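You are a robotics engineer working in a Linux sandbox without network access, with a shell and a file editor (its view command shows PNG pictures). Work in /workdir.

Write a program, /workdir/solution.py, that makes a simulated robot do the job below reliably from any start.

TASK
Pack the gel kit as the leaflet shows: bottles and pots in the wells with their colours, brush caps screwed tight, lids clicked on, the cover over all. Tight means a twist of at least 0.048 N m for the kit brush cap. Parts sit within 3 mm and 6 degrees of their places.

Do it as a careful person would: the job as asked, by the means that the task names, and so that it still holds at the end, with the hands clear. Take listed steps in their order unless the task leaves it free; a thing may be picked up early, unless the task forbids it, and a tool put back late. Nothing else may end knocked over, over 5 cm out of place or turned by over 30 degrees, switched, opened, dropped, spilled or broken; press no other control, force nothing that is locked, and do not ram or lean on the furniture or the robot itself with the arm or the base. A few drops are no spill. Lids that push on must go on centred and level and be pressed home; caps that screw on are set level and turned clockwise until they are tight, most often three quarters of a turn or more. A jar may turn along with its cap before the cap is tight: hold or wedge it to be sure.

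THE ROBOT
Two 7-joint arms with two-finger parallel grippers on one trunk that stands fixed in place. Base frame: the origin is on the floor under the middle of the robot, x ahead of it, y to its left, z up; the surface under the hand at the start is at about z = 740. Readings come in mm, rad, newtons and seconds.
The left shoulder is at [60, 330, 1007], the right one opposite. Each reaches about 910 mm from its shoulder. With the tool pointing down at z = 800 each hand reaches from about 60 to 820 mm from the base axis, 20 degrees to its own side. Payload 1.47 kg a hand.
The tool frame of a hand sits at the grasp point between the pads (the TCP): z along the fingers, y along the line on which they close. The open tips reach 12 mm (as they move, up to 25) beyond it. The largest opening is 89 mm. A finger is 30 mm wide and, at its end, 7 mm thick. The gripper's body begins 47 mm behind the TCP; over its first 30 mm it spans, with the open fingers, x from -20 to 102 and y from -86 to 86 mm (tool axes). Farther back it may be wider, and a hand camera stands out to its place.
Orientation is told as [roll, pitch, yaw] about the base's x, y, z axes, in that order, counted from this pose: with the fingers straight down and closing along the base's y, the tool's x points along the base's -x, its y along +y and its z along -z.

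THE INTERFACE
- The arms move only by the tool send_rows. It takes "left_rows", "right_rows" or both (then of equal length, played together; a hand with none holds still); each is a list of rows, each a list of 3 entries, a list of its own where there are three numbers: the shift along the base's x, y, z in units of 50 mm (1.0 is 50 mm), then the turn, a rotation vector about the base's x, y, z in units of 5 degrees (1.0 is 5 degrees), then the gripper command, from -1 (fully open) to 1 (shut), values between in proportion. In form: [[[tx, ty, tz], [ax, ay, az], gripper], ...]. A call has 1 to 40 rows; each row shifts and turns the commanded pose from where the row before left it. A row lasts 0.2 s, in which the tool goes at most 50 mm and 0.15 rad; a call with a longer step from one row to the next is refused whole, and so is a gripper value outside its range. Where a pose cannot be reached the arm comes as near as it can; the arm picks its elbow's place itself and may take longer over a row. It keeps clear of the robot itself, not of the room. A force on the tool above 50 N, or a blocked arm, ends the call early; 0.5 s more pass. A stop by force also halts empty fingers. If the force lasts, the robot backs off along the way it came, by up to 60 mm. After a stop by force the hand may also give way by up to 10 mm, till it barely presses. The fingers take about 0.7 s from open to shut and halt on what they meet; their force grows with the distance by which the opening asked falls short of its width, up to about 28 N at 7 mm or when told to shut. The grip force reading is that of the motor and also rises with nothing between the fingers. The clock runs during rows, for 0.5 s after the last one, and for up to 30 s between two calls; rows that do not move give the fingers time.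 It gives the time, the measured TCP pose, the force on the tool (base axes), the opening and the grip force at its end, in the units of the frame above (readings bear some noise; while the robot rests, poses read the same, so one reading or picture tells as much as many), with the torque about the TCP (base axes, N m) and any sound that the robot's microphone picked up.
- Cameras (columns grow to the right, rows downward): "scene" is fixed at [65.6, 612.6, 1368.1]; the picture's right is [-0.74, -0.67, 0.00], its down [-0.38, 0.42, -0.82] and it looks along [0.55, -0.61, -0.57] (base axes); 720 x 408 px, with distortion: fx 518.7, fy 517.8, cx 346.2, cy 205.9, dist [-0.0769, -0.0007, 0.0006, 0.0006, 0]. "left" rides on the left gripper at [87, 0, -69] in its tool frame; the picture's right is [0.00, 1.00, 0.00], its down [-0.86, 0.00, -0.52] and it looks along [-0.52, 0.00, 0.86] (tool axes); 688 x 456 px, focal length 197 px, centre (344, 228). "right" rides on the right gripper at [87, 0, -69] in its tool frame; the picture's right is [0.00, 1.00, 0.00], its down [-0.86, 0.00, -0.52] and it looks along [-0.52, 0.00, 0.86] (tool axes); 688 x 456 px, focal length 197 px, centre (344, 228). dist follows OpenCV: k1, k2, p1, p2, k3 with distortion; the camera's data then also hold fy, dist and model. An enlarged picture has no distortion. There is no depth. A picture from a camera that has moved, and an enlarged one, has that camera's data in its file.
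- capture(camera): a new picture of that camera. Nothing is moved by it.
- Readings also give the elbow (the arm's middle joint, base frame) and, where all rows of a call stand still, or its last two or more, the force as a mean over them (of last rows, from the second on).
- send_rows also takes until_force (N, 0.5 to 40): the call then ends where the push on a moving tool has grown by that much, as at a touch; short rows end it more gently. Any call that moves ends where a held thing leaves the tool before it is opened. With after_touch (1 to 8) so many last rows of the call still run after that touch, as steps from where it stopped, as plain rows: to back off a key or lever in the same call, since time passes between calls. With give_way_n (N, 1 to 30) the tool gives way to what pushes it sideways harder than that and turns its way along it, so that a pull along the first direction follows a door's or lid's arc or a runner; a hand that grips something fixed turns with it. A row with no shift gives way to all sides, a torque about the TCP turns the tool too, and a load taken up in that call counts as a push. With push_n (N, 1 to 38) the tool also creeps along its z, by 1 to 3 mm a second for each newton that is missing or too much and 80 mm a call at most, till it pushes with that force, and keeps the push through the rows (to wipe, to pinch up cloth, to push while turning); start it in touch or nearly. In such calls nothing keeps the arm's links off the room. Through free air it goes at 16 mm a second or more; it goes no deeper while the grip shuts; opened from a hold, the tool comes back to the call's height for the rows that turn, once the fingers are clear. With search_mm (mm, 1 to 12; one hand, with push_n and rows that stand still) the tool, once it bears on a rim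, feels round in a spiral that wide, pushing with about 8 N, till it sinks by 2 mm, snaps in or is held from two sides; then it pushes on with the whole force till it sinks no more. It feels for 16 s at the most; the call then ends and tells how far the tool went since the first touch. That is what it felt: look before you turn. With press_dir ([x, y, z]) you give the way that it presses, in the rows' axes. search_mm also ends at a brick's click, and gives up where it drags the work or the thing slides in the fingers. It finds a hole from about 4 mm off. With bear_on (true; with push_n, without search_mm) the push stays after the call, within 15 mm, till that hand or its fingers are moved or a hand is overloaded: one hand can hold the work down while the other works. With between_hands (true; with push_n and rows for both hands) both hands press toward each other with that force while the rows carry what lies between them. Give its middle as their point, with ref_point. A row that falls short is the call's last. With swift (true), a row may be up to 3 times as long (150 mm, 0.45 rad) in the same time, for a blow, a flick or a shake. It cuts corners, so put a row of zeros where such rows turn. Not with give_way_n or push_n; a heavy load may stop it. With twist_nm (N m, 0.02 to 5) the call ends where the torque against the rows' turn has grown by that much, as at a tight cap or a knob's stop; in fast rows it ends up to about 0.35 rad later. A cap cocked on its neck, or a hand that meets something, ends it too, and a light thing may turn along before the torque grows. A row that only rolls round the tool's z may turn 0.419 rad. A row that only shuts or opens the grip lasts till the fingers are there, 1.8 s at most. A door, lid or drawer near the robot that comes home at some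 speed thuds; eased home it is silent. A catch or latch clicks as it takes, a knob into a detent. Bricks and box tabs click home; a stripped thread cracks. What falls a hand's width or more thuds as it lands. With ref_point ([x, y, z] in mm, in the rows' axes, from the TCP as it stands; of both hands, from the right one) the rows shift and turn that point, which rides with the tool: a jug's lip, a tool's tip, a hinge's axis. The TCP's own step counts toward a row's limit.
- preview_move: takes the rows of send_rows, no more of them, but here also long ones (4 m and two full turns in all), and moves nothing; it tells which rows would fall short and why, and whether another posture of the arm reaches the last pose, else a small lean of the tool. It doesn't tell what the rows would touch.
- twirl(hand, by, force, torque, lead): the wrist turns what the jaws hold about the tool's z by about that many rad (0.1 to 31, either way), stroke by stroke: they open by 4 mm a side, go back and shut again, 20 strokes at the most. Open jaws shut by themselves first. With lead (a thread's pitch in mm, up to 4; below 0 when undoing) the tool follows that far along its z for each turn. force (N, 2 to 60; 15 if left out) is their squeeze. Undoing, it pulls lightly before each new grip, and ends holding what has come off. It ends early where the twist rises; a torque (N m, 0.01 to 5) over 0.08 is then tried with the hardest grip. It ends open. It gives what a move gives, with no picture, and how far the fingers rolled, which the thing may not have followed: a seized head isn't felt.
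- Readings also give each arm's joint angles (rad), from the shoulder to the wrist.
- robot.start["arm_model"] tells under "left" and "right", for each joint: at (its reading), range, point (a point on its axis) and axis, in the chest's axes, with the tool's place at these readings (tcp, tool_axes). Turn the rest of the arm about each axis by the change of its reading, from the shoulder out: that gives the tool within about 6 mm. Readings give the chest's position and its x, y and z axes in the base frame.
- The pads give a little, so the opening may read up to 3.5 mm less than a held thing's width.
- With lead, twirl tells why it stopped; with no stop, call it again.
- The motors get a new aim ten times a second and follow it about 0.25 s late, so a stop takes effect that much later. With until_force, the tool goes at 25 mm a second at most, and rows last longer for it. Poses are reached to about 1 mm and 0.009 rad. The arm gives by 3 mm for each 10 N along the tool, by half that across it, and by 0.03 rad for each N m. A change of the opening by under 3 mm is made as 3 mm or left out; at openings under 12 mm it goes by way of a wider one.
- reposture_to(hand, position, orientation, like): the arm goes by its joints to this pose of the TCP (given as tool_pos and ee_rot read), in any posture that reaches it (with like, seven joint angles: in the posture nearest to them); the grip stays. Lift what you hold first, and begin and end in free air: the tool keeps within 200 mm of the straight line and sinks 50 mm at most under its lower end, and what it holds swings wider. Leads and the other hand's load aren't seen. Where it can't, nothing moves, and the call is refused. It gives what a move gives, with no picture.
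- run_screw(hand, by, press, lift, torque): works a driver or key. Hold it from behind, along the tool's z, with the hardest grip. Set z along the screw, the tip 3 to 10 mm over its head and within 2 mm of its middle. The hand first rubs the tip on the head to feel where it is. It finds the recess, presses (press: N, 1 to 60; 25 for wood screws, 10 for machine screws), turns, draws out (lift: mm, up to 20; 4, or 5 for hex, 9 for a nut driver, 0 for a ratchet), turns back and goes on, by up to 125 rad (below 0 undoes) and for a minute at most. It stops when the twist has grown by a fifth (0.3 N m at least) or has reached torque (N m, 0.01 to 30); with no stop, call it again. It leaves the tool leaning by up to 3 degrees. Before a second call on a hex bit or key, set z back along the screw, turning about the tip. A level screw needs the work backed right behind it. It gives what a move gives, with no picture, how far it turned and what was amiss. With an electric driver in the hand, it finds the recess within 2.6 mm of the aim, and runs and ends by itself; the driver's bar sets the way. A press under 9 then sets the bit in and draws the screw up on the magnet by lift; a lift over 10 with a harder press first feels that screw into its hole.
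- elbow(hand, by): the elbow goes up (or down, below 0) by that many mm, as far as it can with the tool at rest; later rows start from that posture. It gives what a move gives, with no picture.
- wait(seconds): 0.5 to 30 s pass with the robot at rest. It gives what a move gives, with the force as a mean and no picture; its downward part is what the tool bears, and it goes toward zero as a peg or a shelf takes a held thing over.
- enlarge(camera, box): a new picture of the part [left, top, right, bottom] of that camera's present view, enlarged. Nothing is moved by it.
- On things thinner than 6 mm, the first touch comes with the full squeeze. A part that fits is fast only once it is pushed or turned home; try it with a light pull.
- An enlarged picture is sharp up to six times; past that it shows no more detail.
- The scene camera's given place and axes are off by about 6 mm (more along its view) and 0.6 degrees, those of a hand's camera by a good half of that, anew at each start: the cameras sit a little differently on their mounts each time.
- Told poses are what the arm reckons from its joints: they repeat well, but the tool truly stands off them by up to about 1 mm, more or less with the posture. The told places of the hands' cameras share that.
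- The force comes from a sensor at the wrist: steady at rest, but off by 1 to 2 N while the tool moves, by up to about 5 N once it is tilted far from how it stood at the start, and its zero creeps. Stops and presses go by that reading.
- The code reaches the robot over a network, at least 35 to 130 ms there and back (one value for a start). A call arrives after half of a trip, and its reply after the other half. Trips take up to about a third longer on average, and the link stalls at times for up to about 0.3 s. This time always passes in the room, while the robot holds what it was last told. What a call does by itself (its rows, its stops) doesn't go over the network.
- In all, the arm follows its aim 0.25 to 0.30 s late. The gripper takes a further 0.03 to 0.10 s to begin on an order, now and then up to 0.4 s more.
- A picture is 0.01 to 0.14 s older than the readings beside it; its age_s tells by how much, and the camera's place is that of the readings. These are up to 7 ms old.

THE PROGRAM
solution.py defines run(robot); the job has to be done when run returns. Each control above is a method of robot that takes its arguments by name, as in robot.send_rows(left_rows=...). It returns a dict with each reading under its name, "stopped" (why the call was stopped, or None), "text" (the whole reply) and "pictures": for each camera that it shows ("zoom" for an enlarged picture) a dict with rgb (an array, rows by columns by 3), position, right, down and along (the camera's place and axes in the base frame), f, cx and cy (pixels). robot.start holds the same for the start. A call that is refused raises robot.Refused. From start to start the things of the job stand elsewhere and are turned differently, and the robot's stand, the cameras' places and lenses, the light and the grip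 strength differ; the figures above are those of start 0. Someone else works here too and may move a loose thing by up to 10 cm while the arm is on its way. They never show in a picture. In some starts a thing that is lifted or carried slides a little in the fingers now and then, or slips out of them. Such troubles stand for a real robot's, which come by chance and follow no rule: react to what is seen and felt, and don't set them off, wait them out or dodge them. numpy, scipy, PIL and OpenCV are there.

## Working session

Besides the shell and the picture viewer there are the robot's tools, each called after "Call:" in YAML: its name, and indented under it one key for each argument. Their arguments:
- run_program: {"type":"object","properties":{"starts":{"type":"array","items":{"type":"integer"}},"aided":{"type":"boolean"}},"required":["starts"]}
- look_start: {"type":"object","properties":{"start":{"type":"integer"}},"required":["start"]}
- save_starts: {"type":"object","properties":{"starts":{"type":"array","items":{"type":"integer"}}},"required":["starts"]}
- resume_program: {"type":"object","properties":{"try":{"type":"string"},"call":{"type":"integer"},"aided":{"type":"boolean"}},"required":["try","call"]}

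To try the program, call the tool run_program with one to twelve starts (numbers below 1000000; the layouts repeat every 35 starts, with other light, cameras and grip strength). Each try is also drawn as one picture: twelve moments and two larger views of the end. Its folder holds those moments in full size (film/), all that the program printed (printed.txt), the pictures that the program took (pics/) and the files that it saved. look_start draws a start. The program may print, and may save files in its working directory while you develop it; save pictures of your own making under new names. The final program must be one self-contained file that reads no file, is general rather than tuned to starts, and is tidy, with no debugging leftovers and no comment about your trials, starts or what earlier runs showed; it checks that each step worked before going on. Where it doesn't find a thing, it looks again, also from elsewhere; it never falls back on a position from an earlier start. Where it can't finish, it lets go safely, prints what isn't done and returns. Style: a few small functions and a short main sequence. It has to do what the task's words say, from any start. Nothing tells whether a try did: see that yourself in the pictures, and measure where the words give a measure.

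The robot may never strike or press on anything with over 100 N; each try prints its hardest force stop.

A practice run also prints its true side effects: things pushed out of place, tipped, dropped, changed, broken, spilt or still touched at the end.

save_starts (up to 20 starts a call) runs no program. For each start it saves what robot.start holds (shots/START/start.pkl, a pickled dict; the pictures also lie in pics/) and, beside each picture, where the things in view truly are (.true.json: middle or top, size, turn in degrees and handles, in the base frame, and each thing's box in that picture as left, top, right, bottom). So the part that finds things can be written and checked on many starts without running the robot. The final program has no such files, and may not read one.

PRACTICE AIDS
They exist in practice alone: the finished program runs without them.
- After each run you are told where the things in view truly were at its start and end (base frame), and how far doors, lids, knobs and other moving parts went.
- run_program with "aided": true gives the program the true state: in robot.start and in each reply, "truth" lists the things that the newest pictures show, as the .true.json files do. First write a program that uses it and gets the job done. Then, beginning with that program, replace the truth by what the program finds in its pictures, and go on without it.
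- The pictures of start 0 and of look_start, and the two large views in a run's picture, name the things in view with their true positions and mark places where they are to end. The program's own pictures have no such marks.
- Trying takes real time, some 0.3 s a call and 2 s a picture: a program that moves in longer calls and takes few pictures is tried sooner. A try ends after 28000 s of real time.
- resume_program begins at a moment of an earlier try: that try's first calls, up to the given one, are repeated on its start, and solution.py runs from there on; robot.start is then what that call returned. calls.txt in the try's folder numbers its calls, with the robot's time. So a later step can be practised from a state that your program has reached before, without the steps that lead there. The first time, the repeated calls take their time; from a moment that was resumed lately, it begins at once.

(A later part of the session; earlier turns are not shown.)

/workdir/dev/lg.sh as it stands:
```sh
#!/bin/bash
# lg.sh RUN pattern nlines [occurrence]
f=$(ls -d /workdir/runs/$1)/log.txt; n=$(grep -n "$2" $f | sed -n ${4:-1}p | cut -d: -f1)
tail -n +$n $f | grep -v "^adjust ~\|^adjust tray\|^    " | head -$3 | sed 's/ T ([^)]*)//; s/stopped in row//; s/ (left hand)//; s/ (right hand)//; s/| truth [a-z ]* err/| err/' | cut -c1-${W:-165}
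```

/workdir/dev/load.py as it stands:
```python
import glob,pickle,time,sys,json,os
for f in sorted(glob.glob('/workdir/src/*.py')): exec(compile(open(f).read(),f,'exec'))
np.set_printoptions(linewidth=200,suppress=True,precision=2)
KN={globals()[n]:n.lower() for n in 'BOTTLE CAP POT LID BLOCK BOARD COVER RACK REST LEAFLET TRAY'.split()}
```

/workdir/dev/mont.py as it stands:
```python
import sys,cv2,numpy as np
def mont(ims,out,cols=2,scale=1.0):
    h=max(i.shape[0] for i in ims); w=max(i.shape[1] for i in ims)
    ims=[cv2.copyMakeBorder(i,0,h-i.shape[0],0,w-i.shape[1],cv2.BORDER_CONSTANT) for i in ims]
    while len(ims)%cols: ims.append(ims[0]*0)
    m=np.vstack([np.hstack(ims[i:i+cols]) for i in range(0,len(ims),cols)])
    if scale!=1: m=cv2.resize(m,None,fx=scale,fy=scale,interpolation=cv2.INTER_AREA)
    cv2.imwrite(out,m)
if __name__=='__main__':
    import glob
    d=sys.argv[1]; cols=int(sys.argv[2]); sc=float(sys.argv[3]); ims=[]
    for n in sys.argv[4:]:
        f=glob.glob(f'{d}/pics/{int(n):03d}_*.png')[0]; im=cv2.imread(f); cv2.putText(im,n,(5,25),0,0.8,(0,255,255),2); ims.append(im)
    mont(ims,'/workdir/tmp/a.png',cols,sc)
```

```bash
cd /workdir; f=runs/013_start0/log.txt; n=$(grep -n "^screw" $f | head -1 | cut -d: -f1); tail -n +$n $f | head -32 | cut -c1-220;  n=$(grep -n "^press" $f | head -1 | cut -d: -f1); tail -n +$n $f | head -16 | cut -c1-200
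```

```text
screw 
  #194 t304 r 25 (301.2 -450.2 1019.9) (0.1 19.9 -179.7) F (-0.1 -0.5 0.0) T (0.060 -0.030 0.030) gap 25.9 q (-39 81 9)
  #195 t311 r reposture_to (300.3 -450.3 1020.4) (0.1 19.9 179.9) F (0.0 -0.4 0.1) T (0.060 0.000 0.020) gap 25.9 q (12 66 -39)
  #197 t316 l 22 (670.4 71.8 862.8) (-0.1 0.0 -143.1) F (-0.1 0.1 0.4) T (0.000 -0.020 0.000) gap 35.3 q (34 72 44)
  #198 t317 l 1 (670.1 72.1 862.3) (-0.1 0.0 -143.1) F (-0.3 0.2 0.3) T (-0.020 -0.050 0.000) gap 28.8 q (34 72 44)
  #199 view l (670.16 71.63 862.59) (-0.1 -0.0 216.9) bend 0.91 slack 53
adjust cap 0.86 moved (-0.37 0.53 -0.00) (-0.0 -0.0 -0.1)
settle cap 0.37 moved (-0.37 -0.97 -0.00) (-0.0 -0.0 -0.1)
confirm white cap (669.8 71.1 786.5) y65.8 t0.0 | truth kit brush cap err (-0.3 -0.9 0.0) yaw -149.0 tilt 0
  #200 t318 l 1 (670.1 72.1 862.4) (-0.1 0.0 -142.6) F (-0.2 0.0 0.1) T (0.010 -0.030 0.000) gap 28.8 q (34 72 44)
  #201 t321 l 9 u (670.0 72.3 827.8) (-0.1 0.0 -142.6) F (-0.1 0.2 0.0) T (-0.020 -0.010 0.000) gap 28.8 q (35 68 43)
  #202 t322 l 1 (670.0 72.3 827.8) (-0.1 0.0 -142.6) F (-0.4 0.4 0.2) T (-0.030 -0.030 0.000) gap 16.7 q (35 68 43)
  #203 t328 l 24 t (670.5 71.8 827.7) (-0.1 0.1 97.4) F (0.9 1.3 0.0) T (0.020 -0.120 0.010) gap 16.7 q (17 63 -69)
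  #204 t329 l 1 (670.5 71.8 827.7) (-0.1 0.1 97.5) F (-0.2 0.6 -0.1) T (-0.080 -0.030 0.000) gap 28.8 q (17 63 -69)
  #205 t334 l 24 (669.5 71.8 827.4) (0.2 0.1 -142.7) F (-0.4 0.5 0.1) T (-0.070 -0.050 0.000) gap 28.8 q (35 67 43)
  #206 t335 l 1 (669.5 72.1 827.7) (0.2 0.1 -142.7) F (-0.7 0.6 0.6) T (-0.050 -0.070 0.000) gap 16.7 q (35 67 43)
  #207 t341 l 24 t (670.2 72.1 828.1) (0.0 0.0 97.2) F (0.0 0.5 0.0) T (-0.040 -0.030 0.000) gap 16.7 q (18 63 -69)
  #208 t342 l 1 (670.3 72.1 828.2) (0.0 0.0 97.2) F (-0.1 0.4 0.1) T (-0.050 -0.020 -0.010) gap 28.8 q (18 63 -69)
  #209 t348 l 24 (670.0 72.3 827.8) (0.3 0.1 -142.6) F (-0.2 0.4 0.3) T (-0.060 -0.030 -0.010) gap 28.8 q (36 67 43)
  #210 t348 l 1 (670.0 72.4 827.9) (0.3 0.1 -142.6) F (-0.3 0.7 0.5) T (-0.050 -0.020 -0.010) gap 16.7 q (36 67 43)
  #211 t355 l 24 t (669.8 71.6 827.2) (0.0 0.0 97.3) F (-0.3 0.2 -0.3) T (-0.040 -0.020 0.000) gap 16.7 q (18 63 -69)
  #212 t356 l 1 (669.9 71.6 827.3) (0.0 0.1 97.3) F (-0.2 0.4 -0.1) T (-0.050 -0.020 -0.010) gap 28.8 q (18 63 -69)
  #213 t361 l 24 (670.2 72.6 828.2) (0.2 0.1 -142.5) F (-0.2 0.4 0.1) T (-0.050 -0.020 0.000) gap 28.8 q (36 68 43)
  #214 t362 l 1 (670.6 71.8 828.4) (0.3 0.1 -142.5) F (0.0 0.1 1.0) T (-0.070 -0.070 0.000) gap 16.7 q (36 68 43)
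  #215 t368 l 24 t (669.9 71.6 827.4) (0.3 0.1 97.2) F (-1.4 -0.6 0.2) T (-0.060 0.080 0.010) gap 16.7 q (18 63 -69)
  #216 t369 l 1 (669.9 71.7 827.3) (0.3 0.1 97.2) F (-0.2 0.4 0.1) T (-0.050 -0.040 0.000) gap 28.8 q (18 63 -69)
  #217 t374 l 24 (669.9 71.7 827.3) (0.2 0.0 -142.7) F (-0.5 0.2 0.0) T (-0.020 -0.070 -0.010) gap 28.8 q (36 68 43)
  #218 t376 l 1 (669.9 71.6 827.8) (0.3 0.0 -142.8) F (-0.2 0.2 0.1) T (-0.050 -0.060 0.000) gap 16.7 q (36 67 43)
  #219 t379 l 24 t (670.0 71.9 827.7) (0.3 -0.1 165.8) F (-0.1 0.5 0.0) T (-0.070 -0.020 -0.010) gap 16.7 q (29 66 -6) stopped in row 11 (left hand): the torque grew by the amount asked; the commanded pose is now the mea
  #220 t380 l 1 (669.8 71.8 827.5) (0.3 -0.1 165.8) F (-0.2 0.5 0.0) T (-0.060 -0.030 -0.010) gap 28.8 q (29 66 -6)
  #221 t381 l 2 (670.3 72.1 867.7) (0.2 -0.2 165.8) F (-0.6 0.4 -0.1) T (-0.040 -0.090 -0.010) gap 28.8 q (27 70 -4)
deliver ==== cap on the pink bottle t381 call 221
press 
  #482 t900 r 25 (299.4 -450.3 1019.6) (-0.3 20.1 179.9) F (-0.2 -0.2 -0.1) T (0.010 -0.050 -0.010) gap 42.8 q (-2 65 -26)
  #484 t905 l 22 (625.7 73.6 847.6) (-0.1 -0.1 155.8) F (-0.1 0.6 0.4) T (-0.080 -0.020 -0.010) gap 28.8 q (12 58 -7)
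  #485 t906 l 1 (625.4 73.4 848.6) (-0.1 -0.1 155.8) F (-0.5 0.8 0.4) T (-0.110 -0.070 0.000) gap 14.0 q (12 59 -7)
  #486 t910 l 14 u (625.1 73.2 812.5) (-0.1 -0.2 155.8) F (-0.3 0.6 0.7) T (-0.090 -0.030 0.000) gap 14.0 q (12 54 -7) stopped in row 14 (left hand): touch
  #487 t910 l 1 (625.3 73.0 812.3) (-0.1 -0.1 155.8) F (-0.8 0.8 3.1) T (-0.080 0.000 0.000) gap 14.0 q (12 54 -7)
  #488 t911 l 1 (626.1 72.5 812.0) (-0.1 0.0 155.8) F (-2.2 1.0 6.3) T (-0.060 0.050 -0.010) gap 14.0 q (12 54 -7)
  #489 t912 l 1 (626.4 72.5 811.9) (0.0 0.1 155.8) F (-2.6 1.2 8.4) T (-0.080 0.070 0.000) gap 14.0 q (12 54 -7)
  #490 t913 l 1 (626.6 72.3 811.8) (0.0 0.0 155.8) F (-3.8 1.6 10.1) T (-0.040 0.110 0.010) gap 14.0 q (12 54 -7)
  #491 t914 l 1 (626.6 72.3 811.7) (0.0 0.2 155.7) F (-4.3 1.2 12.6) T (-0.020 0.120 0.010) gap 14.0 q (12 54 -7)
  #492 t915 l 1 (626.7 72.5 811.7) (0.0 0.2 155.8) F (-5.7 1.9 15.6) T (-0.010 0.160 0.010) gap 14.0 q (13 54 -7)
  #493 t916 l 1 (626.3 72.6 810.7) (0.0 0.1 155.7) F (-7.7 2.6 18.1) T (0.020 0.250 0.010) gap 14.0 q (13 54 -7) heard: snap
  #494 t917 l 2 (623.5 74.0 850.7) (-0.1 -0.1 155.4) F (-0.5 0.7 0.1) T (-0.090 -0.070 -0.010) gap 14.0 q (11 58 -7)
deliver ==== lid on the silver pot t917 call 494
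plan_for black lid 5.9 right grasp (752.1 -81.1 769.6) (0 10 210) open 46 hold (-12.9 -0.0 27.7) -> lid on the silver pot 3.5s
pick 
```

```bash
cd /workdir; dev/lg.sh 013_start10 "==== purple" 22; echo ...; dev/lg.sh 013_start10 "==== purple" 40 2 | grep -v "^adjust\|^settle"; grep -h "purple" runs/013_start10/log.txt | grep "^    " | cut -c1-150
```

```text
deliver ==== purple bottle t193 call 128
  #130 t198 l 18 (290.9 416.1 883.6) (0.2 0.1 -165.9) F (0.2 0.4 -0.2) gap 35.1 q (16 57 -19)
  #131 t199 l 1 (291.0 416.0 883.6) (0.1 0.1 -166.0) F (0.0 0.4 -0.2) gap 88.8 q (16 57 -19)
  #132 view l (291.85 416.40 883.57) (0.2 0.1 194.1) bend 0.82 slack 438
adjust bottle 0.53 moved (0.27 0.40 -0.00) (-0.0 -0.0 0.9)
settle bottle 0.46 moved (0.27 0.40 -0.00) (-0.0 -0.0 0.9)
confirm purple bottle (269.3 384.0 740.0) y73.0 t0.0 | err (1.3 0.0 -0.0) yaw -16.0 tilt 0
label_signs (nan -0.18 -0.08 nan)
  #134 t202 l 8 (241.2 256.3 885.1) (0.1 -0.1 -165.5) F (0.2 0.3 0.1) gap 88.8 q (34 76 7)
  #135 view l (241.67 256.60 884.81) (0.2 -0.1 194.5) bend 0.91 slack 476
adjust bottle 0.54 moved (-0.22 0.21 0.00) (-0.0 -0.0 1.0)
settle bottle 0.35 moved (-0.22 0.21 0.00) (-0.0 -0.0 1.0)
confirm purple bottle (269.1 384.2 740.0) y74.1 t0.0 | err (1.1 0.2 -0.0) yaw -16.0 tilt 0
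label_signs (0.92 -0.15 nan nan)
find_label purple bottle (269.1 384.2 740.0) y74.1 t0.0 | err (1.1 0.2 -0.0) yaw -16.0 tilt 0
plan_for purple bottle 7.2 left grasp (269.5 384.1 784.6) (-0 -10 164) open 38 hold (7.3 0.0 44.0) -> purple bottle 0.1s
pick 
  #137 t204 l 8 (269.1 384.0 839.6) (0.1 -10.1 164.2) F (0.0 0.2 -0.2) gap 88.8 q (9 55 -34)
  #138 t206 l 1 (269.2 383.9 839.6) (0.0 -10.0 164.2) F (-0.2 0.1 0.3) gap 38.1 q (9 55 -34)
  #139 view l (269.68 383.99 839.17) (0.0 -10.0 164.2) bend 0.81 slack 449
adjust bottle 0.68 moved (-0.35 0.15 -0.00) (-0.0 0.0 -0.1)
settle bottle 0.52 moved (-0.35 0.15 -0.00) (-0.0 0.0 -0.1)
...
deliver ==== purple bottle t343 call 224
  #226 t348 l 17 (282.3 373.6 884.3) (0.2 0.1 177.9) F (0.2 0.3 0.6) gap 35.1 q (29 65 -37)
  #227 t349 l 1 (282.6 372.3 884.1) (0.2 0.1 177.9) F (0.0 0.1 0.5) gap 88.8 q (29 65 -37)
  #228 view l (282.96 372.82 884.07) (0.2 0.1 177.9) bend 0.85 slack 454
confirm purple bottle (259.7 323.2 740.0) y70.3 t0.0 | err (0.7 0.2 0.0) yaw -20.0 tilt 0
label_signs (nan -0.18 -0.16 nan)
  #230 t352 l 8 (224.1 217.7 884.3) (-0.1 -0.3 177.9) F (0.0 0.4 0.2) gap 88.8 q (45 85 -9)
  #231 view l (224.61 217.95 883.94) (-0.1 -0.3 177.9) bend 0.90 slack 473
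confirm purple bottle (259.4 322.1 740.0) y70.3 t0.0 | err (0.4 -0.9 0.0) yaw -20.0 tilt 0
label_signs (0.92 -0.21 nan nan)
find_label purple bottle (259.4 322.1 740.0) y70.3 t0.0 | err (0.4 -0.9 0.0) yaw -20.0 tilt 0
plan_for purple bottle 6.7 right grasp (259.4 322.1 783.3) (-0 -0 250) open 38 hold (0.0 -0.0 43.3) -> purple bottle 0.1s
pick 
  #232 t355 l 12 (299.8 449.6 1020.4) (-0.1 20.2 -179.8) F (-0.2 0.4 0.2) gap 88.8 q (18 68 -44)
  #234 t362 r 32 (260.3 321.2 836.8) (0.2 0.2 -109.7) F (-0.5 0.0 -0.1) gap 88.8 q (43 74 -15)
  #235 t363 r 1 (260.1 321.1 836.8) (0.2 0.2 -109.7) F (-0.4 -0.1 0.0) gap 38.4 q (43 74 -15)
  #236 view r (259.51 321.21 836.84) (0.2 0.1 250.3) bend 0.91 slack 39
confirm purple bottle (257.9 322.2 740.0) y72.0 t0.0 | err (-1.1 -0.8 -0.0) yaw -20.0 tilt 0
  #237 t364 r 1 (258.7 322.3 838.3) (-0.4 -0.1 -107.9) F (-0.1 -0.1 -0.2) gap 38.4 q (43 75 -17)
  #238 t368 r 14 u (258.3 322.8 783.9) (-0.5 -0.1 -107.9) F (-0.1 -0.5 0.2) gap 38.4 q (23 63 -10)
  #239 t370 r 1 (258.8 322.7 784.2) (-0.5 -0.1 -108.0) F (-0.1 -0.3 0.0) gap 26.1 q (23 63 -10)
  #240 t371 r 2 (258.2 322.5 838.9) (-0.4 -0.1 -107.9) F (-0.2 -0.2 -0.3) gap 18.3 q (25 70 -10)
!! pick: the part slipped out of the fingers
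!! deliver: the part slipped out of the fingers
  #241 t372 r 1 (259.4 322.1 838.8) (-0.4 -0.1 -107.9) F (-0.3 -0.2 0.0) gap 26.1 q (25 70 -10)
  #242 t379 r 32 (299.1 -449.5 1019.2) (0.2 20.0 179.7) F (-0.3 -0.2 -0.1) gap 26.1 q (-51 97 24)
  #243 t384 r reposture_to (300.0 -450.4 1019.7) (0.1 20.2 179.9) F (-0.3 -0.3 -0.2) gap 26.1 q (-27 72 -3)
survey 
  #245 t387 l 10 (228.4 263.0 1076.7) (0.2 9.7 158.3) F (0.0 0.5 0.5) gap 88.8 q (23 102 -37)
  #246 view l (228.85 263.18 1076.84) (0.2 9.8 158.3) bend 1.00 slack 342
  #248 t389 l 8 (395.5 252.5 1076.2) (-0.2 10.2 166.9) F (-0.2 0.4 0.5) gap 88.8 q (30 81 -28)
  #249 view l (395.96 252.69 1075.96) (-0.2 10.3 166.9) bend 0.95 slack 275
  #251 t392 l 9 (563.8 247.6 1076.3) (0.0 9.9 170.7) F (-0.2 0.3 0.4) gap 88.8 q (8 69 -6)
  #252 view l (564.48 247.55 1076.06) (0.0 9.9 170.7) bend 0.93 slack 154
    purple bottle (269.0 383.6 740.0) y72.1 t0.0 | truth purple kit bottle err (1.0 -0.4 -0.0) yaw -16.0 tilt 0
    purple bottle (259.9 321.9 740.0) y69.0 t0.0 | truth purple kit bottle err (0.9 -1.1 0.0) yaw -20.0 tilt 0
    purple bottle (294.5 295.2 753.0) y-27.1 t90.0 | truth purple kit bottle err (0.3 0.1 0.0) yaw 152.0 tilt 90
    purple bottle (294.6 295.1 753.0) y-26.9 t90.0 | truth purple kit bottle err (0.4 0.0 0.0) yaw 152.0 tilt 90
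    purple bottle (293.2 296.8 753.0) y-28.3 t90.0 | truth purple kit bottle err (-1.2 1.4 -0.0) yaw 152.0 tilt 90
```

```bash
cd /workdir; f=runs/013_start17/log.txt; for n in $(grep -n "^!! \(pick\|put\|screw\|press\)" $f | cut -d: -f1); do head -$n $f | grep -v "^adjust ~\|^adjust tray\|^    " | tail -11 | sed 's/ T ([^)]*)//; s/| truth [a-z ]* err/| err/' | cut -c1-190; echo; done
```

```text
  #216 t348 r 2 (470.1 -27.5 866.5) (0.0 0.2 -133.3) F (0.2 0.3 -0.4) gap 28.7 q (-1 49 -9)
deliver ==== cap on the pink bottle t348 call 216
plan_for white cap 14.4 right grasp (611.3 -354.0 768.0) (0 -0 143) open 29 hold (19.0 0.0 19.4) -> spot (542.0 50.0 748.6) y180.0 t90.0 15.9s
pick 
  #218 t368 r 17 (611.3 -354.0 823.2) (0.0 -0.2 142.6) F (0.5 0.6 -0.6) gap 28.7 q (10 47 28)
  #219 t369 r 1 (611.4 -353.8 823.6) (0.0 -0.1 142.6) F (0.4 0.6 -0.5) gap 28.7 q (10 47 28)
  #220 view r (610.75 -353.38 823.95) (0.0 -0.1 142.5) bend 0.73 slack 169
adjust cap 0.38 moved (1.35 -0.62 -0.00) (0.0 0.0 -0.5)
settle cap 0.17 moved (1.01 2.60 -0.00) (0.0 0.0 6.5)
!! confirm: a part is not where it was seen
!! pick: a part is not where it was seen

pick 
  #500 t928 r 13 (376.5 -340.1 822.5) (-0.2 0.0 -179.6) F (0.9 0.6 -0.1) gap 40.3 q (-0 35 -2)
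  #501 t929 r 1 (376.4 -339.4 822.6) (-0.2 0.0 -179.6) F (0.9 0.6 -0.2) gap 46.5 q (0 35 -2)
  #502 view r (375.57 -338.86 822.74) (-0.1 -0.0 180.2) bend 0.58 slack 401
adjust lid 0.91 moved (-0.43 -0.18 -0.00) (0.0 -0.0 -2.3)
settle lid 0.63 moved (-0.43 -0.18 -0.00) (0.0 -0.0 -2.3)
confirm black lid (375.2 -339.6 740.0) y-1.8 t0.0 | err (-0.8 0.4 0.5) yaw 133.0 tilt 0
  #503 t930 r 1 (376.6 -340.3 822.6) (-0.2 0.0 178.3) F (0.8 0.6 -0.1) gap 46.5 q (0 35 -0)
  #504 t934 r 14 u (376.2 -340.7 768.3) (-0.2 0.0 178.3) F (0.8 0.4 0.0) gap 46.5 q (0 22 -1)
  #505 t934 r 1 (376.3 -340.7 768.3) (-0.2 0.0 178.3) F (0.9 0.4 0.1) gap 26.4 q (0 22 -1)
!! pick: the fingers did not close on the part

  #676 t1159 r 2 (382.7 -50.9 813.9) (-0.1 0.1 -89.6) F (0.7 0.6 -0.2) gap 3.3 q (-13 37 -40)
  #677 t1160 r 18 u (383.0 -50.7 809.0) (-0.1 0.1 -89.6) F (0.5 0.7 0.3) gap 3.3 q (-15 36 -39) stopped in row 6 (right hand): touch
  #678 t1162 r 2 (381.9 -51.6 814.1) (-0.1 0.1 -89.6) F (0.6 0.8 -0.3) gap 3.3 q (-13 37 -40)
  #679 t1163 r 18 u (382.1 -51.6 809.2) (-0.1 0.0 -89.6) F (0.6 0.7 0.0) gap 3.3 q (-14 36 -39) stopped in row 6 (right hand): touch
  #680 t1164 r 2 (382.5 -53.8 813.5) (-0.1 0.1 -89.6) F (0.5 0.8 -0.2) gap 3.3 q (-13 37 -40)
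  #681 t1166 r 18 u (382.4 -53.7 808.9) (-0.1 0.0 -89.6) F (0.7 0.5 0.4) gap 3.3 q (-14 36 -39) stopped in row 5 (right hand): touch
  #682 t1167 r 2 (383.5 -53.5 813.7) (-0.1 0.1 -89.6) F (0.6 0.9 0.0) gap 3.3 q (-13 37 -40)
  #683 t1169 r 18 u (383.4 -53.4 809.0) (-0.1 0.0 -89.6) F (0.6 0.6 0.3) gap 3.3 q (-14 36 -39) stopped in row 5 (right hand): touch
  #684 t1170 r 2 (384.5 -53.4 813.6) (-0.1 0.1 -89.6) F (0.5 0.8 -0.3) gap 3.3 q (-13 37 -40)
!! insert: the part does not go in
!! put: the part does not go in

pick 
  #778 t1299 r 12 (215.0 -205.9 840.7) (0.0 -30.1 -143.8) F (0.8 0.4 -0.3) gap 12.9 q (43 93 -44)
  #779 t1300 r 1 (215.0 -205.7 840.8) (-0.1 -30.0 -143.8) F (0.8 0.4 -0.3) gap 36.0 q (43 93 -44)
  #780 view r (213.89 -205.40 841.03) (-0.0 -30.1 216.1) bend 0.94 slack 379
adjust block 0.90 moved (-1.21 -0.97 -0.00) (0.0 0.0 0.4)
settle block 0.64 moved (-1.21 0.53 -0.00) (0.0 0.0 0.4)
confirm peach block (209.4 -207.9 767.3) y36.3 t0.0 | err (-1.6 1.1 -0.7) yaw 36.0 tilt 0
  #781 t1302 r 1 (215.0 -205.8 841.6) (-0.1 -30.0 -143.8) F (0.8 0.3 -0.3) gap 36.0 q (43 94 -44)
  #782 t1305 r 14 u (214.3 -206.8 787.8) (-0.1 -30.0 -143.8) F (0.9 0.4 -0.3) gap 36.0 q (51 86 -44)
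  #783 t1307 r 1 (214.3 -206.8 787.9) (-0.1 -30.0 -143.8) F (0.8 0.4 -0.2) gap 18.8 q (51 86 -44)
!! pick: the fingers did not close on the part

  #825 t1367 r 13 (409.3 -302.7 841.8) (0.0 0.0 -179.5) F (0.8 1.1 -0.1) gap 88.8 q (68 80 -46)
  #826 t1369 r 1 (409.2 -302.8 841.9) (0.0 0.1 -179.5) F (0.8 0.9 0.0) gap 15.5 q (68 80 -46)
  #827 view r (408.24 -302.05 842.16) (0.1 0.0 180.4) bend 0.63 slack 364
adjust board 0.89 moved (1.16 0.53 -0.00) (0.0 0.0 -0.2)
settle board 0.54 moved (-0.34 2.03 -0.00) (0.0 0.0 -0.2)
confirm rose board (408.8 -299.3 757.0) y-89.6 t90.0 | err (0.8 0.7 4.0) yaw -180.0 tilt 0
  #828 t1370 r 1 (409.8 -299.3 842.0) (0.1 0.1 -179.5) F (0.9 0.7 0.0) gap 15.5 q (68 80 -45)
  #829 t1373 r 14 u (410.6 -299.9 787.8) (0.0 0.1 -179.5) F (1.0 0.8 0.0) gap 15.5 q (77 74 -47)
  #830 t1374 r 1 (410.6 -299.9 787.8) (0.0 0.1 -179.5) F (0.9 0.9 0.0) gap 3.6 q (77 74 -47)
  #831 t1375 r 2 (410.1 -299.4 842.8) (0.0 0.1 -179.5) F (0.8 0.9 0.0) gap 0.0 q (68 80 -45)
!! pick: the part slipped out of the fingers
```

```bash
cd /workdir; python dev/tr.py 013_start0 2 1 569 576; cp tmp/a.png tmp/b.png; grep -n "view" runs/013_start17/log.txt | grep -A3 -B1 "#220" | cut -c1-60;  grep "^    white" runs/013_start17/log.txt | head -7 | cut -c1-140; python dev/tr.py 013_start17 2 1 220 $(grep "view r" runs/013_start17/log.txt | sed -n 9p | sed 's/.*#\([0-9]*\).*/\1/'); python -c "
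import cv2,numpy as np; cv2.imwrite('tmp/a.png',np.vstack([cv2.imread('tmp/b.png'),cv2.imread('tmp/a.png')]))"
```

```text
319:  #194 view r (469.91 -27.44 862.26) (0.1 0.1 276.4) ben
350:  #220 view r (610.75 -353.38 823.95) (0.0 -0.1 142.5) b
360:  #225 view l (278.59 27.39 1075.97) (-0.0 9.9 125.8) be
362:  #228 view l (434.80 15.44 1076.51) (0.2 10.0 139.8) be
364:  #231 view l (597.81 5.16 1075.19) (-0.1 10.0 148.9) be
    white cap (626.4 -365.6 748.6) y142.5 t90.0 | truth kit brush cap err (-0.2 0.1 -0.3) yaw -127.0 tilt 90
    white cap (626.4 -365.6 748.6) y142.5 t90.0 | truth kit brush cap err (-0.2 0.1 -0.3) yaw -127.0 tilt 90
    white cap (279.9 -267.9 748.6) y84.2 t90.0 | truth kit brush cap err (-0.7 0.6 -0.3) yaw 174.0 tilt 90
    white cap (721.7 -391.1 748.6) y-135.2 t90.0 | truth kit brush cap err (0.6 -0.3 -0.3) yaw -45.0 tilt 90
    white cap (626.4 -365.6 748.6) y142.7 t90.0 | truth kit brush cap err (-0.2 0.1 -0.3) yaw -127.0 tilt 90
    white cap (279.9 -267.8 748.6) y84.1 t90.0 | truth kit brush cap err (-0.7 0.7 -0.3) yaw 174.0 tilt 90
    white cap (527.6 -518.6 748.6) y26.9 t90.0 | truth kit brush cap err (0.6 0.5 -0.3) yaw -63.0 tilt 90
```

View /workdir/tmp/a.png

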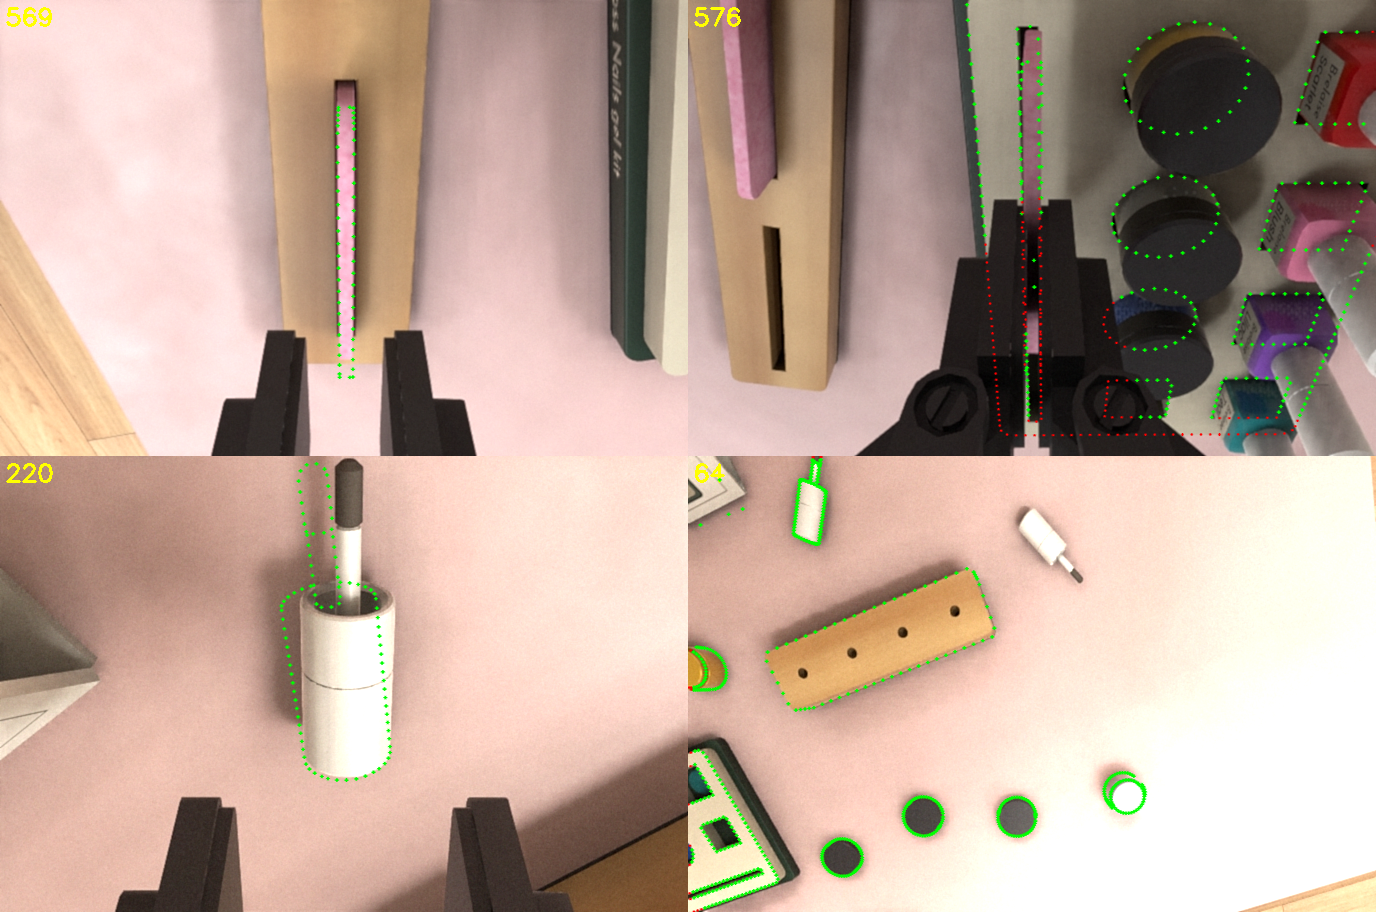

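```bash
cd /workdir; wc -l src/*.py; cat src/a_geometry.py src/b_kit.py
```

```text
  130 src/a_geometry.py
  129 src/b_kit.py
  227 src/c_vision.py
  155 src/d_hands.py
  116 src/e_routes.py
  136 src/f_find.py
  139 src/g_plan.py
  246 src/h_job.py
 1278 total
"""Packs the gel kit with two arms, using the hand cameras and the wrist force sensors.

Lengths are in mm and angles in degrees. A pose is a 4 x 4 matrix in the base frame.
"""
from collections import Counter
from dataclasses import dataclass, field
from functools import lru_cache
from itertools import product

import cv2
import numpy as np
from numpy.linalg import inv, norm
from scipy.spatial.transform import Rotation

TABLE = 740.0
WELL_FLOOR = 12.0
TRAY_TOP = 26.6


class Setback(Exception):
    """A step did not work out and has to be planned anew."""


# ---------------------------------------------------------------- poses

def pose(at=(0, 0, 0), roll=0.0, pitch=0.0, yaw=0.0):
    (a, b, c), (d, e, f) = (wave(np.radians([roll, pitch, yaw])) for wave in (np.cos, np.sin))
    return np.array([[c * b, c * e * d - f * a, c * e * a + f * d, at[0]],
                     [f * b, f * e * d + c * a, f * e * a - c * d, at[1]],
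                     [-e, b * d, b * a, at[2]],
                     [0, 0, 0, 1]])


def apply(frame, points):
    return np.asarray(points, float) @ frame[:3, :3].T + frame[:3, 3]


def shifted(frame, by):
    return pose(by) @ frame


def raised(frame, by):
    return shifted(frame, (0, 0, by))


def moved(frame, by, turn):
    """The frame shifted, and turned about its own origin by a rotation vector in base axes."""
    result = shifted(frame, by)
    result[:3, :3] = cv2.Rodrigues(np.radians(np.asarray(turn, float)))[0] @ frame[:3, :3]
    return result


def difference(start, end):
    """The shift and the rotation vector that lead from one pose to another."""
    turn = Rotation.from_matrix(end[:3, :3] @ start[:3, :3].T).as_rotvec(degrees=True)
    return end[:3, 3] - start[:3, 3], turn


def heading(vector):
    return np.degrees(np.arctan2(vector[1], vector[0]))


def grid(*axes):
    return np.stack(np.meshgrid(*axes, indexing="ij"), -1).reshape(-1, len(axes)).astype(float)


def spaced(low, high, step):
    return np.linspace(low, high, int(np.ceil((high - low) / step)) + 1)


# ---------------------------------------------------------------- shapes

def ring(length, width, radius, z, centre=(0, 0)):
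    """The corners of a level rectangle with rounded corners, counter-clockwise."""
    steps = 9 if radius > 6 else 4
    angle = np.radians(grid([0, 90, 180, 270], np.linspace(0, 90, steps)))
    quarter = np.sign([np.cos(angle[:, 0] + 0.8), np.sin(angle[:, 0] + 0.8)]).T
    flat = quarter * [length / 2 - radius, width / 2 - radius] + centre
    flat += radius * np.c_[np.cos(angle.sum(1)), np.sin(angle.sum(1))]
    return np.c_[flat, np.full(len(flat), z)]


def walk(loop, step):
    """Evenly spaced points along a closed line, and its direction at each."""
    legs = np.roll(loop, -1, 0) - loop
    lengths = norm(legs, axis=1)
    ends = np.cumsum(lengths)
    marks = np.arange(step / 2, ends[-1], step)
    leg = np.searchsorted(ends, marks)
    ways = legs[leg] / lengths[leg, None]
    return loop[leg] + ways * (marks - ends[leg] + lengths[leg])[:, None], ways


class Prism:
    """An upright prism with rounded corners and bevelled rims; a cylinder is one too."""

    def __init__(self, length, width, radius, bottom, top, bevel=0.0, top_bevel=0.0, centre=(0, 0)):
        self.middle = np.array([*centre, (bottom + top) / 2])
        self.half = np.array([length, width, top - bottom]) / 2
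        self.radius = radius
        levels = [(bevel, bottom), (0, bottom + bevel), (0, top - top_bevel), (top_bevel, top)]
        rings = [ring(length - 2 * inset, width - 2 * inset, max(radius - inset, 0), z, centre) for inset, z in levels]
        self.corners = np.unique(np.vstack(rings).round(3), axis=0)
        self.wall, self.face = rings[1], rings[3]

    def distance(self, points):
        """How far each point lies outside; negative inside."""
        out = np.abs(points - self.middle) - self.half
        x, y = out[..., 0] + self.radius, out[..., 1] + self.radius
        side = np.hypot(x.clip(0), y.clip(0)) + np.maximum(x, y).clip(None, 0) - self.radius
        return np.hypot(side.clip(0), out[..., 2].clip(0)) + np.maximum(side, out[..., 2]).clip(None, 0)

    def blocks(self, points, eye):
        """Whether the box around the prism stands between each point and the eye."""
        ways = eye - points + 1e-9
        near, far = ((self.middle + side * self.half - points) / ways for side in (-1, 1))
        return np.minimum(near, far).max(1).clip(0.005) < np.maximum(near, far).min(1).clip(None, 1)

    def skin(self):
        """Points spread over the surface."""
        step = max(4.0, norm(self.half) / 14)
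        low, high = self.middle - self.half, self.middle + self.half
        rim = walk(self.wall, step)[0]
        sides = [np.c_[rim[:, :2], np.full(len(rim), z)] for z in spaced(low[2], high[2], step)]
        ends = grid(spaced(low[0], high[0], step), spaced(low[1], high[1], step), [low[2], high[2]])
        return np.vstack(sides + [ends[self.distance(ends) < 0.1]])


def cylinder(diameter, *rest):
    return Prism(diameter, diameter, diameter / 2, *rest)


# ---------------------------------------------------------------- the kit

@dataclass(eq=False)
class Grip:
    """Where the pads may hold a part, in the part's own frame."""
    axis: np.ndarray
    width: float
    middle: tuple
    half: tuple
    cost: float = 0.0
    floor: float = 0.0
    skews: tuple = (0,)


@dataclass(eq=False)
class Kind:
    """A shape, the ways it can rest (each with the span of yaw that looks different), its symmetries and grips."""
    pieces: list
    stances: list
    twins: list = field(default_factory=list)
    grips: list = field(default_factory=list)
    unseen: list = field(default_factory=list)
    rims: list = field(default_factory=list)

    def __post_init__(self):
        self.skin = np.vstack([piece.skin() for piece in self.pieces + self.unseen])
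        self.size = norm(self.pieces[0].half)


@dataclass(eq=False)
class Thing:
    kind: Kind
    colour: str
    pose: np.ndarray = None
    seat: "Seat" = None
    label_known: bool = False

    @property
    def middle(self):
        return apply(self.pose, self.kind.pieces[0].middle)


@dataclass(eq=False)
class Seat:
    """A place in the tray's frame; a part sinks by the depth to get there, and may stop short by the play."""
    name: str
    kind: Kind
    colour: str
    pose: np.ndarray
    depth: float = TRAY_TOP - WELL_FLOOR
    play: float = 5.0


def turns(count):
    return [pose(yaw=360 * step / count) for step in range(count)]


def grips(count, *spec, **options):
    return [Grip(turn[:3, 1], *spec, **options) for turn in turns(count)]


def lying(height):
    return pose((0, 0, height), pitch=90)


def inverted(height):
    return pose((0, 0, height), pitch=180)


UPRIGHT = pose()
BOTTLE = Kind([Prism(25.7, 25.7, 5, 0, 29.7, 0.6, 1.3), cylinder(11.2, 29.7, 40)],
              [(UPRIGHT, 90), (lying(13), 360)], turns(1), grips(4, 26, (0, 0, 19), (6, 6, 8)),
              rims=[ring(8.2, 8.2, 4.1, 39.3), ring(24.6, 24.6, 4.5, 29.5)])
CAP = Kind([cylinder(17.1, 0, 34, 0, 0.8), cylinder(4.4, -14, 0), cylinder(4.8, -25, -14, 1.2)],
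           [(lying(8.6), 360), (inverted(34), 0)], turns(24),
           grips(24, 17.1, (0, 0, 19), (2, 2, 13), skews=(0, -20, 20, -40, 40)))
POT = Kind([cylinder(31.8, 0, 24, 1, 1), cylinder(27.8, 24, 30, 0, 1)],
           [(UPRIGHT, 0), (lying(15.9), 360), (inverted(30), 0)], turns(24), grips(24, 31.8, (0, 0, 17), (2, 2, 6.5)))
LID = Kind([cylinder(34, 0, 11, 0, 1)],
           [(UPRIGHT, 0), (inverted(11), 0), (lying(17), 180)], turns(24), grips(24, 34, (0, 0, 5), (2, 2, 5)))
BLOCK = Kind([Prism(24, 24, 1, -27.3, 27.3)], [(pose((0, 0, 27.3)), 90), (lying(12), 180)],
             [turn @ flip for turn in turns(4) for flip in (UPRIGHT, inverted(0))], grips(4, 24, (0, 0, 0), (6, 6, 25)))
BOARD = Kind([Prism(80, 26, 5.5, -2, 2)], [(pose((0, 0, 17), roll=90), 180), (pose((0, 0, 2)), 180)],
             [turn @ flip for turn in turns(2) for flip in (UPRIGHT, inverted(0))],
             [Grip(np.array([0, 0, side]), 4, (0, 0, 0), (9, 12, 0)) for side in (1, -1)]
             + [Grip(np.array([side, 0, 0]), 80, (0, 0, 0), (0, 8, 1.5), cost=6) for side in (1, -1)])
COVER = Kind([Prism(50, 12, 2, 76, 92, 0, 1)], [(UPRIGHT, 180)], turns(2),
             grips(2, 12, (0, 0, 84), (12, 0, 7), floor=76)
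             + [Grip(np.array([side, 0, 0]), 50, (0, 0, 84), (0, 4, 7), cost=4, floor=76) for side in (1, -1)],
             [Prism(204, 134, 0, 0, 76)])
RACK = Kind([Prism(212, 40, 3, 0, 12)], [(UPRIGHT, 180)])
REST = Kind([Prism(170, 44, 3, 0, 32)], [(UPRIGHT, 180)])
LEAFLET = Kind([Prism(297, 420, 0, -2, 0, centre=(148.5, 0))], [(pose((0, 0, 2), pitch=-60), 360)],
               unseen=[Prism(170, 420, 0, -130, -2, centre=(85, 0))])
TRAY = Kind([Prism(126, 196, 5, WELL_FLOOR, TRAY_TOP)], [(UPRIGHT, 360)], unseen=[Prism(140, 210, 5, 0, WELL_FLOOR)])

BOTTLE_WELLS = {"red": (40, 72), "pink": (40, 24), "purple": (40, -24), "teal": (40, -72)}
POT_WELLS = {"gold": (-6, 72), "silver": (-6, 24), "blue": (-6, -24)}
BLOCK_WELL = (-6, -72)
SLOTS = {"left": (-48, 47), "right": (-48, -47)}
HOLES = ([ring(27.3, 27.3, 0, TRAY_TOP, at) for at in BOTTLE_WELLS.values()]
         + [ring(33.2, 33.2, 16.6, TRAY_TOP, at) for at in POT_WELLS.values()]
         + [ring(25.4, 25.4, 0, TRAY_TOP, BLOCK_WELL)] + [ring(5.3, 81.4, 0, TRAY_TOP, at) for at in SLOTS.values()])
TRAY_EDGES = [np.vstack(part) for part in zip(*(walk(loop, 4) for loop in HOLES + [TRAY.pieces[0].face[::-1]]))]

BOTTLE_SEATS = [Seat(f"{colour} bottle", BOTTLE, colour, pose((*at, WELL_FLOOR))) for colour, at in BOTTLE_WELLS.items()]
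CAP_SEATS = [Seat(f"cap on the {colour} bottle", CAP, "white", pose((*at, 46.5)), 31, 8)
             for colour, at in BOTTLE_WELLS.items()]
POT_SEATS = [Seat(f"{colour} pot", POT, colour, pose((*at, WELL_FLOOR))) for colour, at in POT_WELLS.items()]
LID_SEATS = [Seat(f"lid on the {colour} pot", LID, "black", pose((*at, 36.5)), 6, 3.5) for colour, at in POT_WELLS.items()]
TOOL_SEATS = [Seat(f"{side} emery board", BOARD, "rose", pose((*at, WELL_FLOOR + 13), roll=90, yaw=90))
              for side, at in SLOTS.items()] + [Seat("buffing block", BLOCK, "peach", pose((*BLOCK_WELL, WELL_FLOOR + 27.3)))]
COVER_SEATS = [Seat("cover", COVER, "gold", pose((0, 0, WELL_FLOOR), yaw=90))]
STEPS = [BOTTLE_SEATS, CAP_SEATS, POT_SEATS, LID_SEATS, TOOL_SEATS, COVER_SEATS]
SEATS = sum(STEPS, [])

# Each colour is a stretch of (log red/green, log blue/green), counted from the tray's top, and a tolerance.
COLOURS = {
    "red": ((0.8, 0.12), (2.2, 0.2), 0.16), "pink": ((0.42, 0.26), (0.66, 0.37), 0.07),
    "purple": ((0.29, 0.54), (0.52, 1.05), 0.12), "teal": ((-0.4, 0.12), (-1.9, 0.14), 0.12),
    "blue": ((-0.2, 0.57), (-0.7, 0.86), 0.15), "gold": ((0.2, -0.45), (0.21, -1.1), 0.12),
    "peach": ((0.15, -0.06), (0.28, -0.13), 0.045), "wood": ((0.16, -0.22), (0.24, -0.31), 0.06),
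    "rose": ((0.24, 0.2), (0.33, 0.19), 0.05), "paper": ((-0.04, 0.06), (0.02, 0.05), 0.05),
    "silver": ((-0.07, 0.15), (0.01, 0.13), 0.045), "white": ((-0.05, 0.09), (0.02, 0.08), 0.045),
    "black": ((-0.06, 0.14), (0.02, 0.12), 0.055),
}
BRIGHTNESS = {"black": (-9, -0.45), "silver": (-0.8, 9), "white": (-0.5, 9), "paper": (-0.6, 9)}
```

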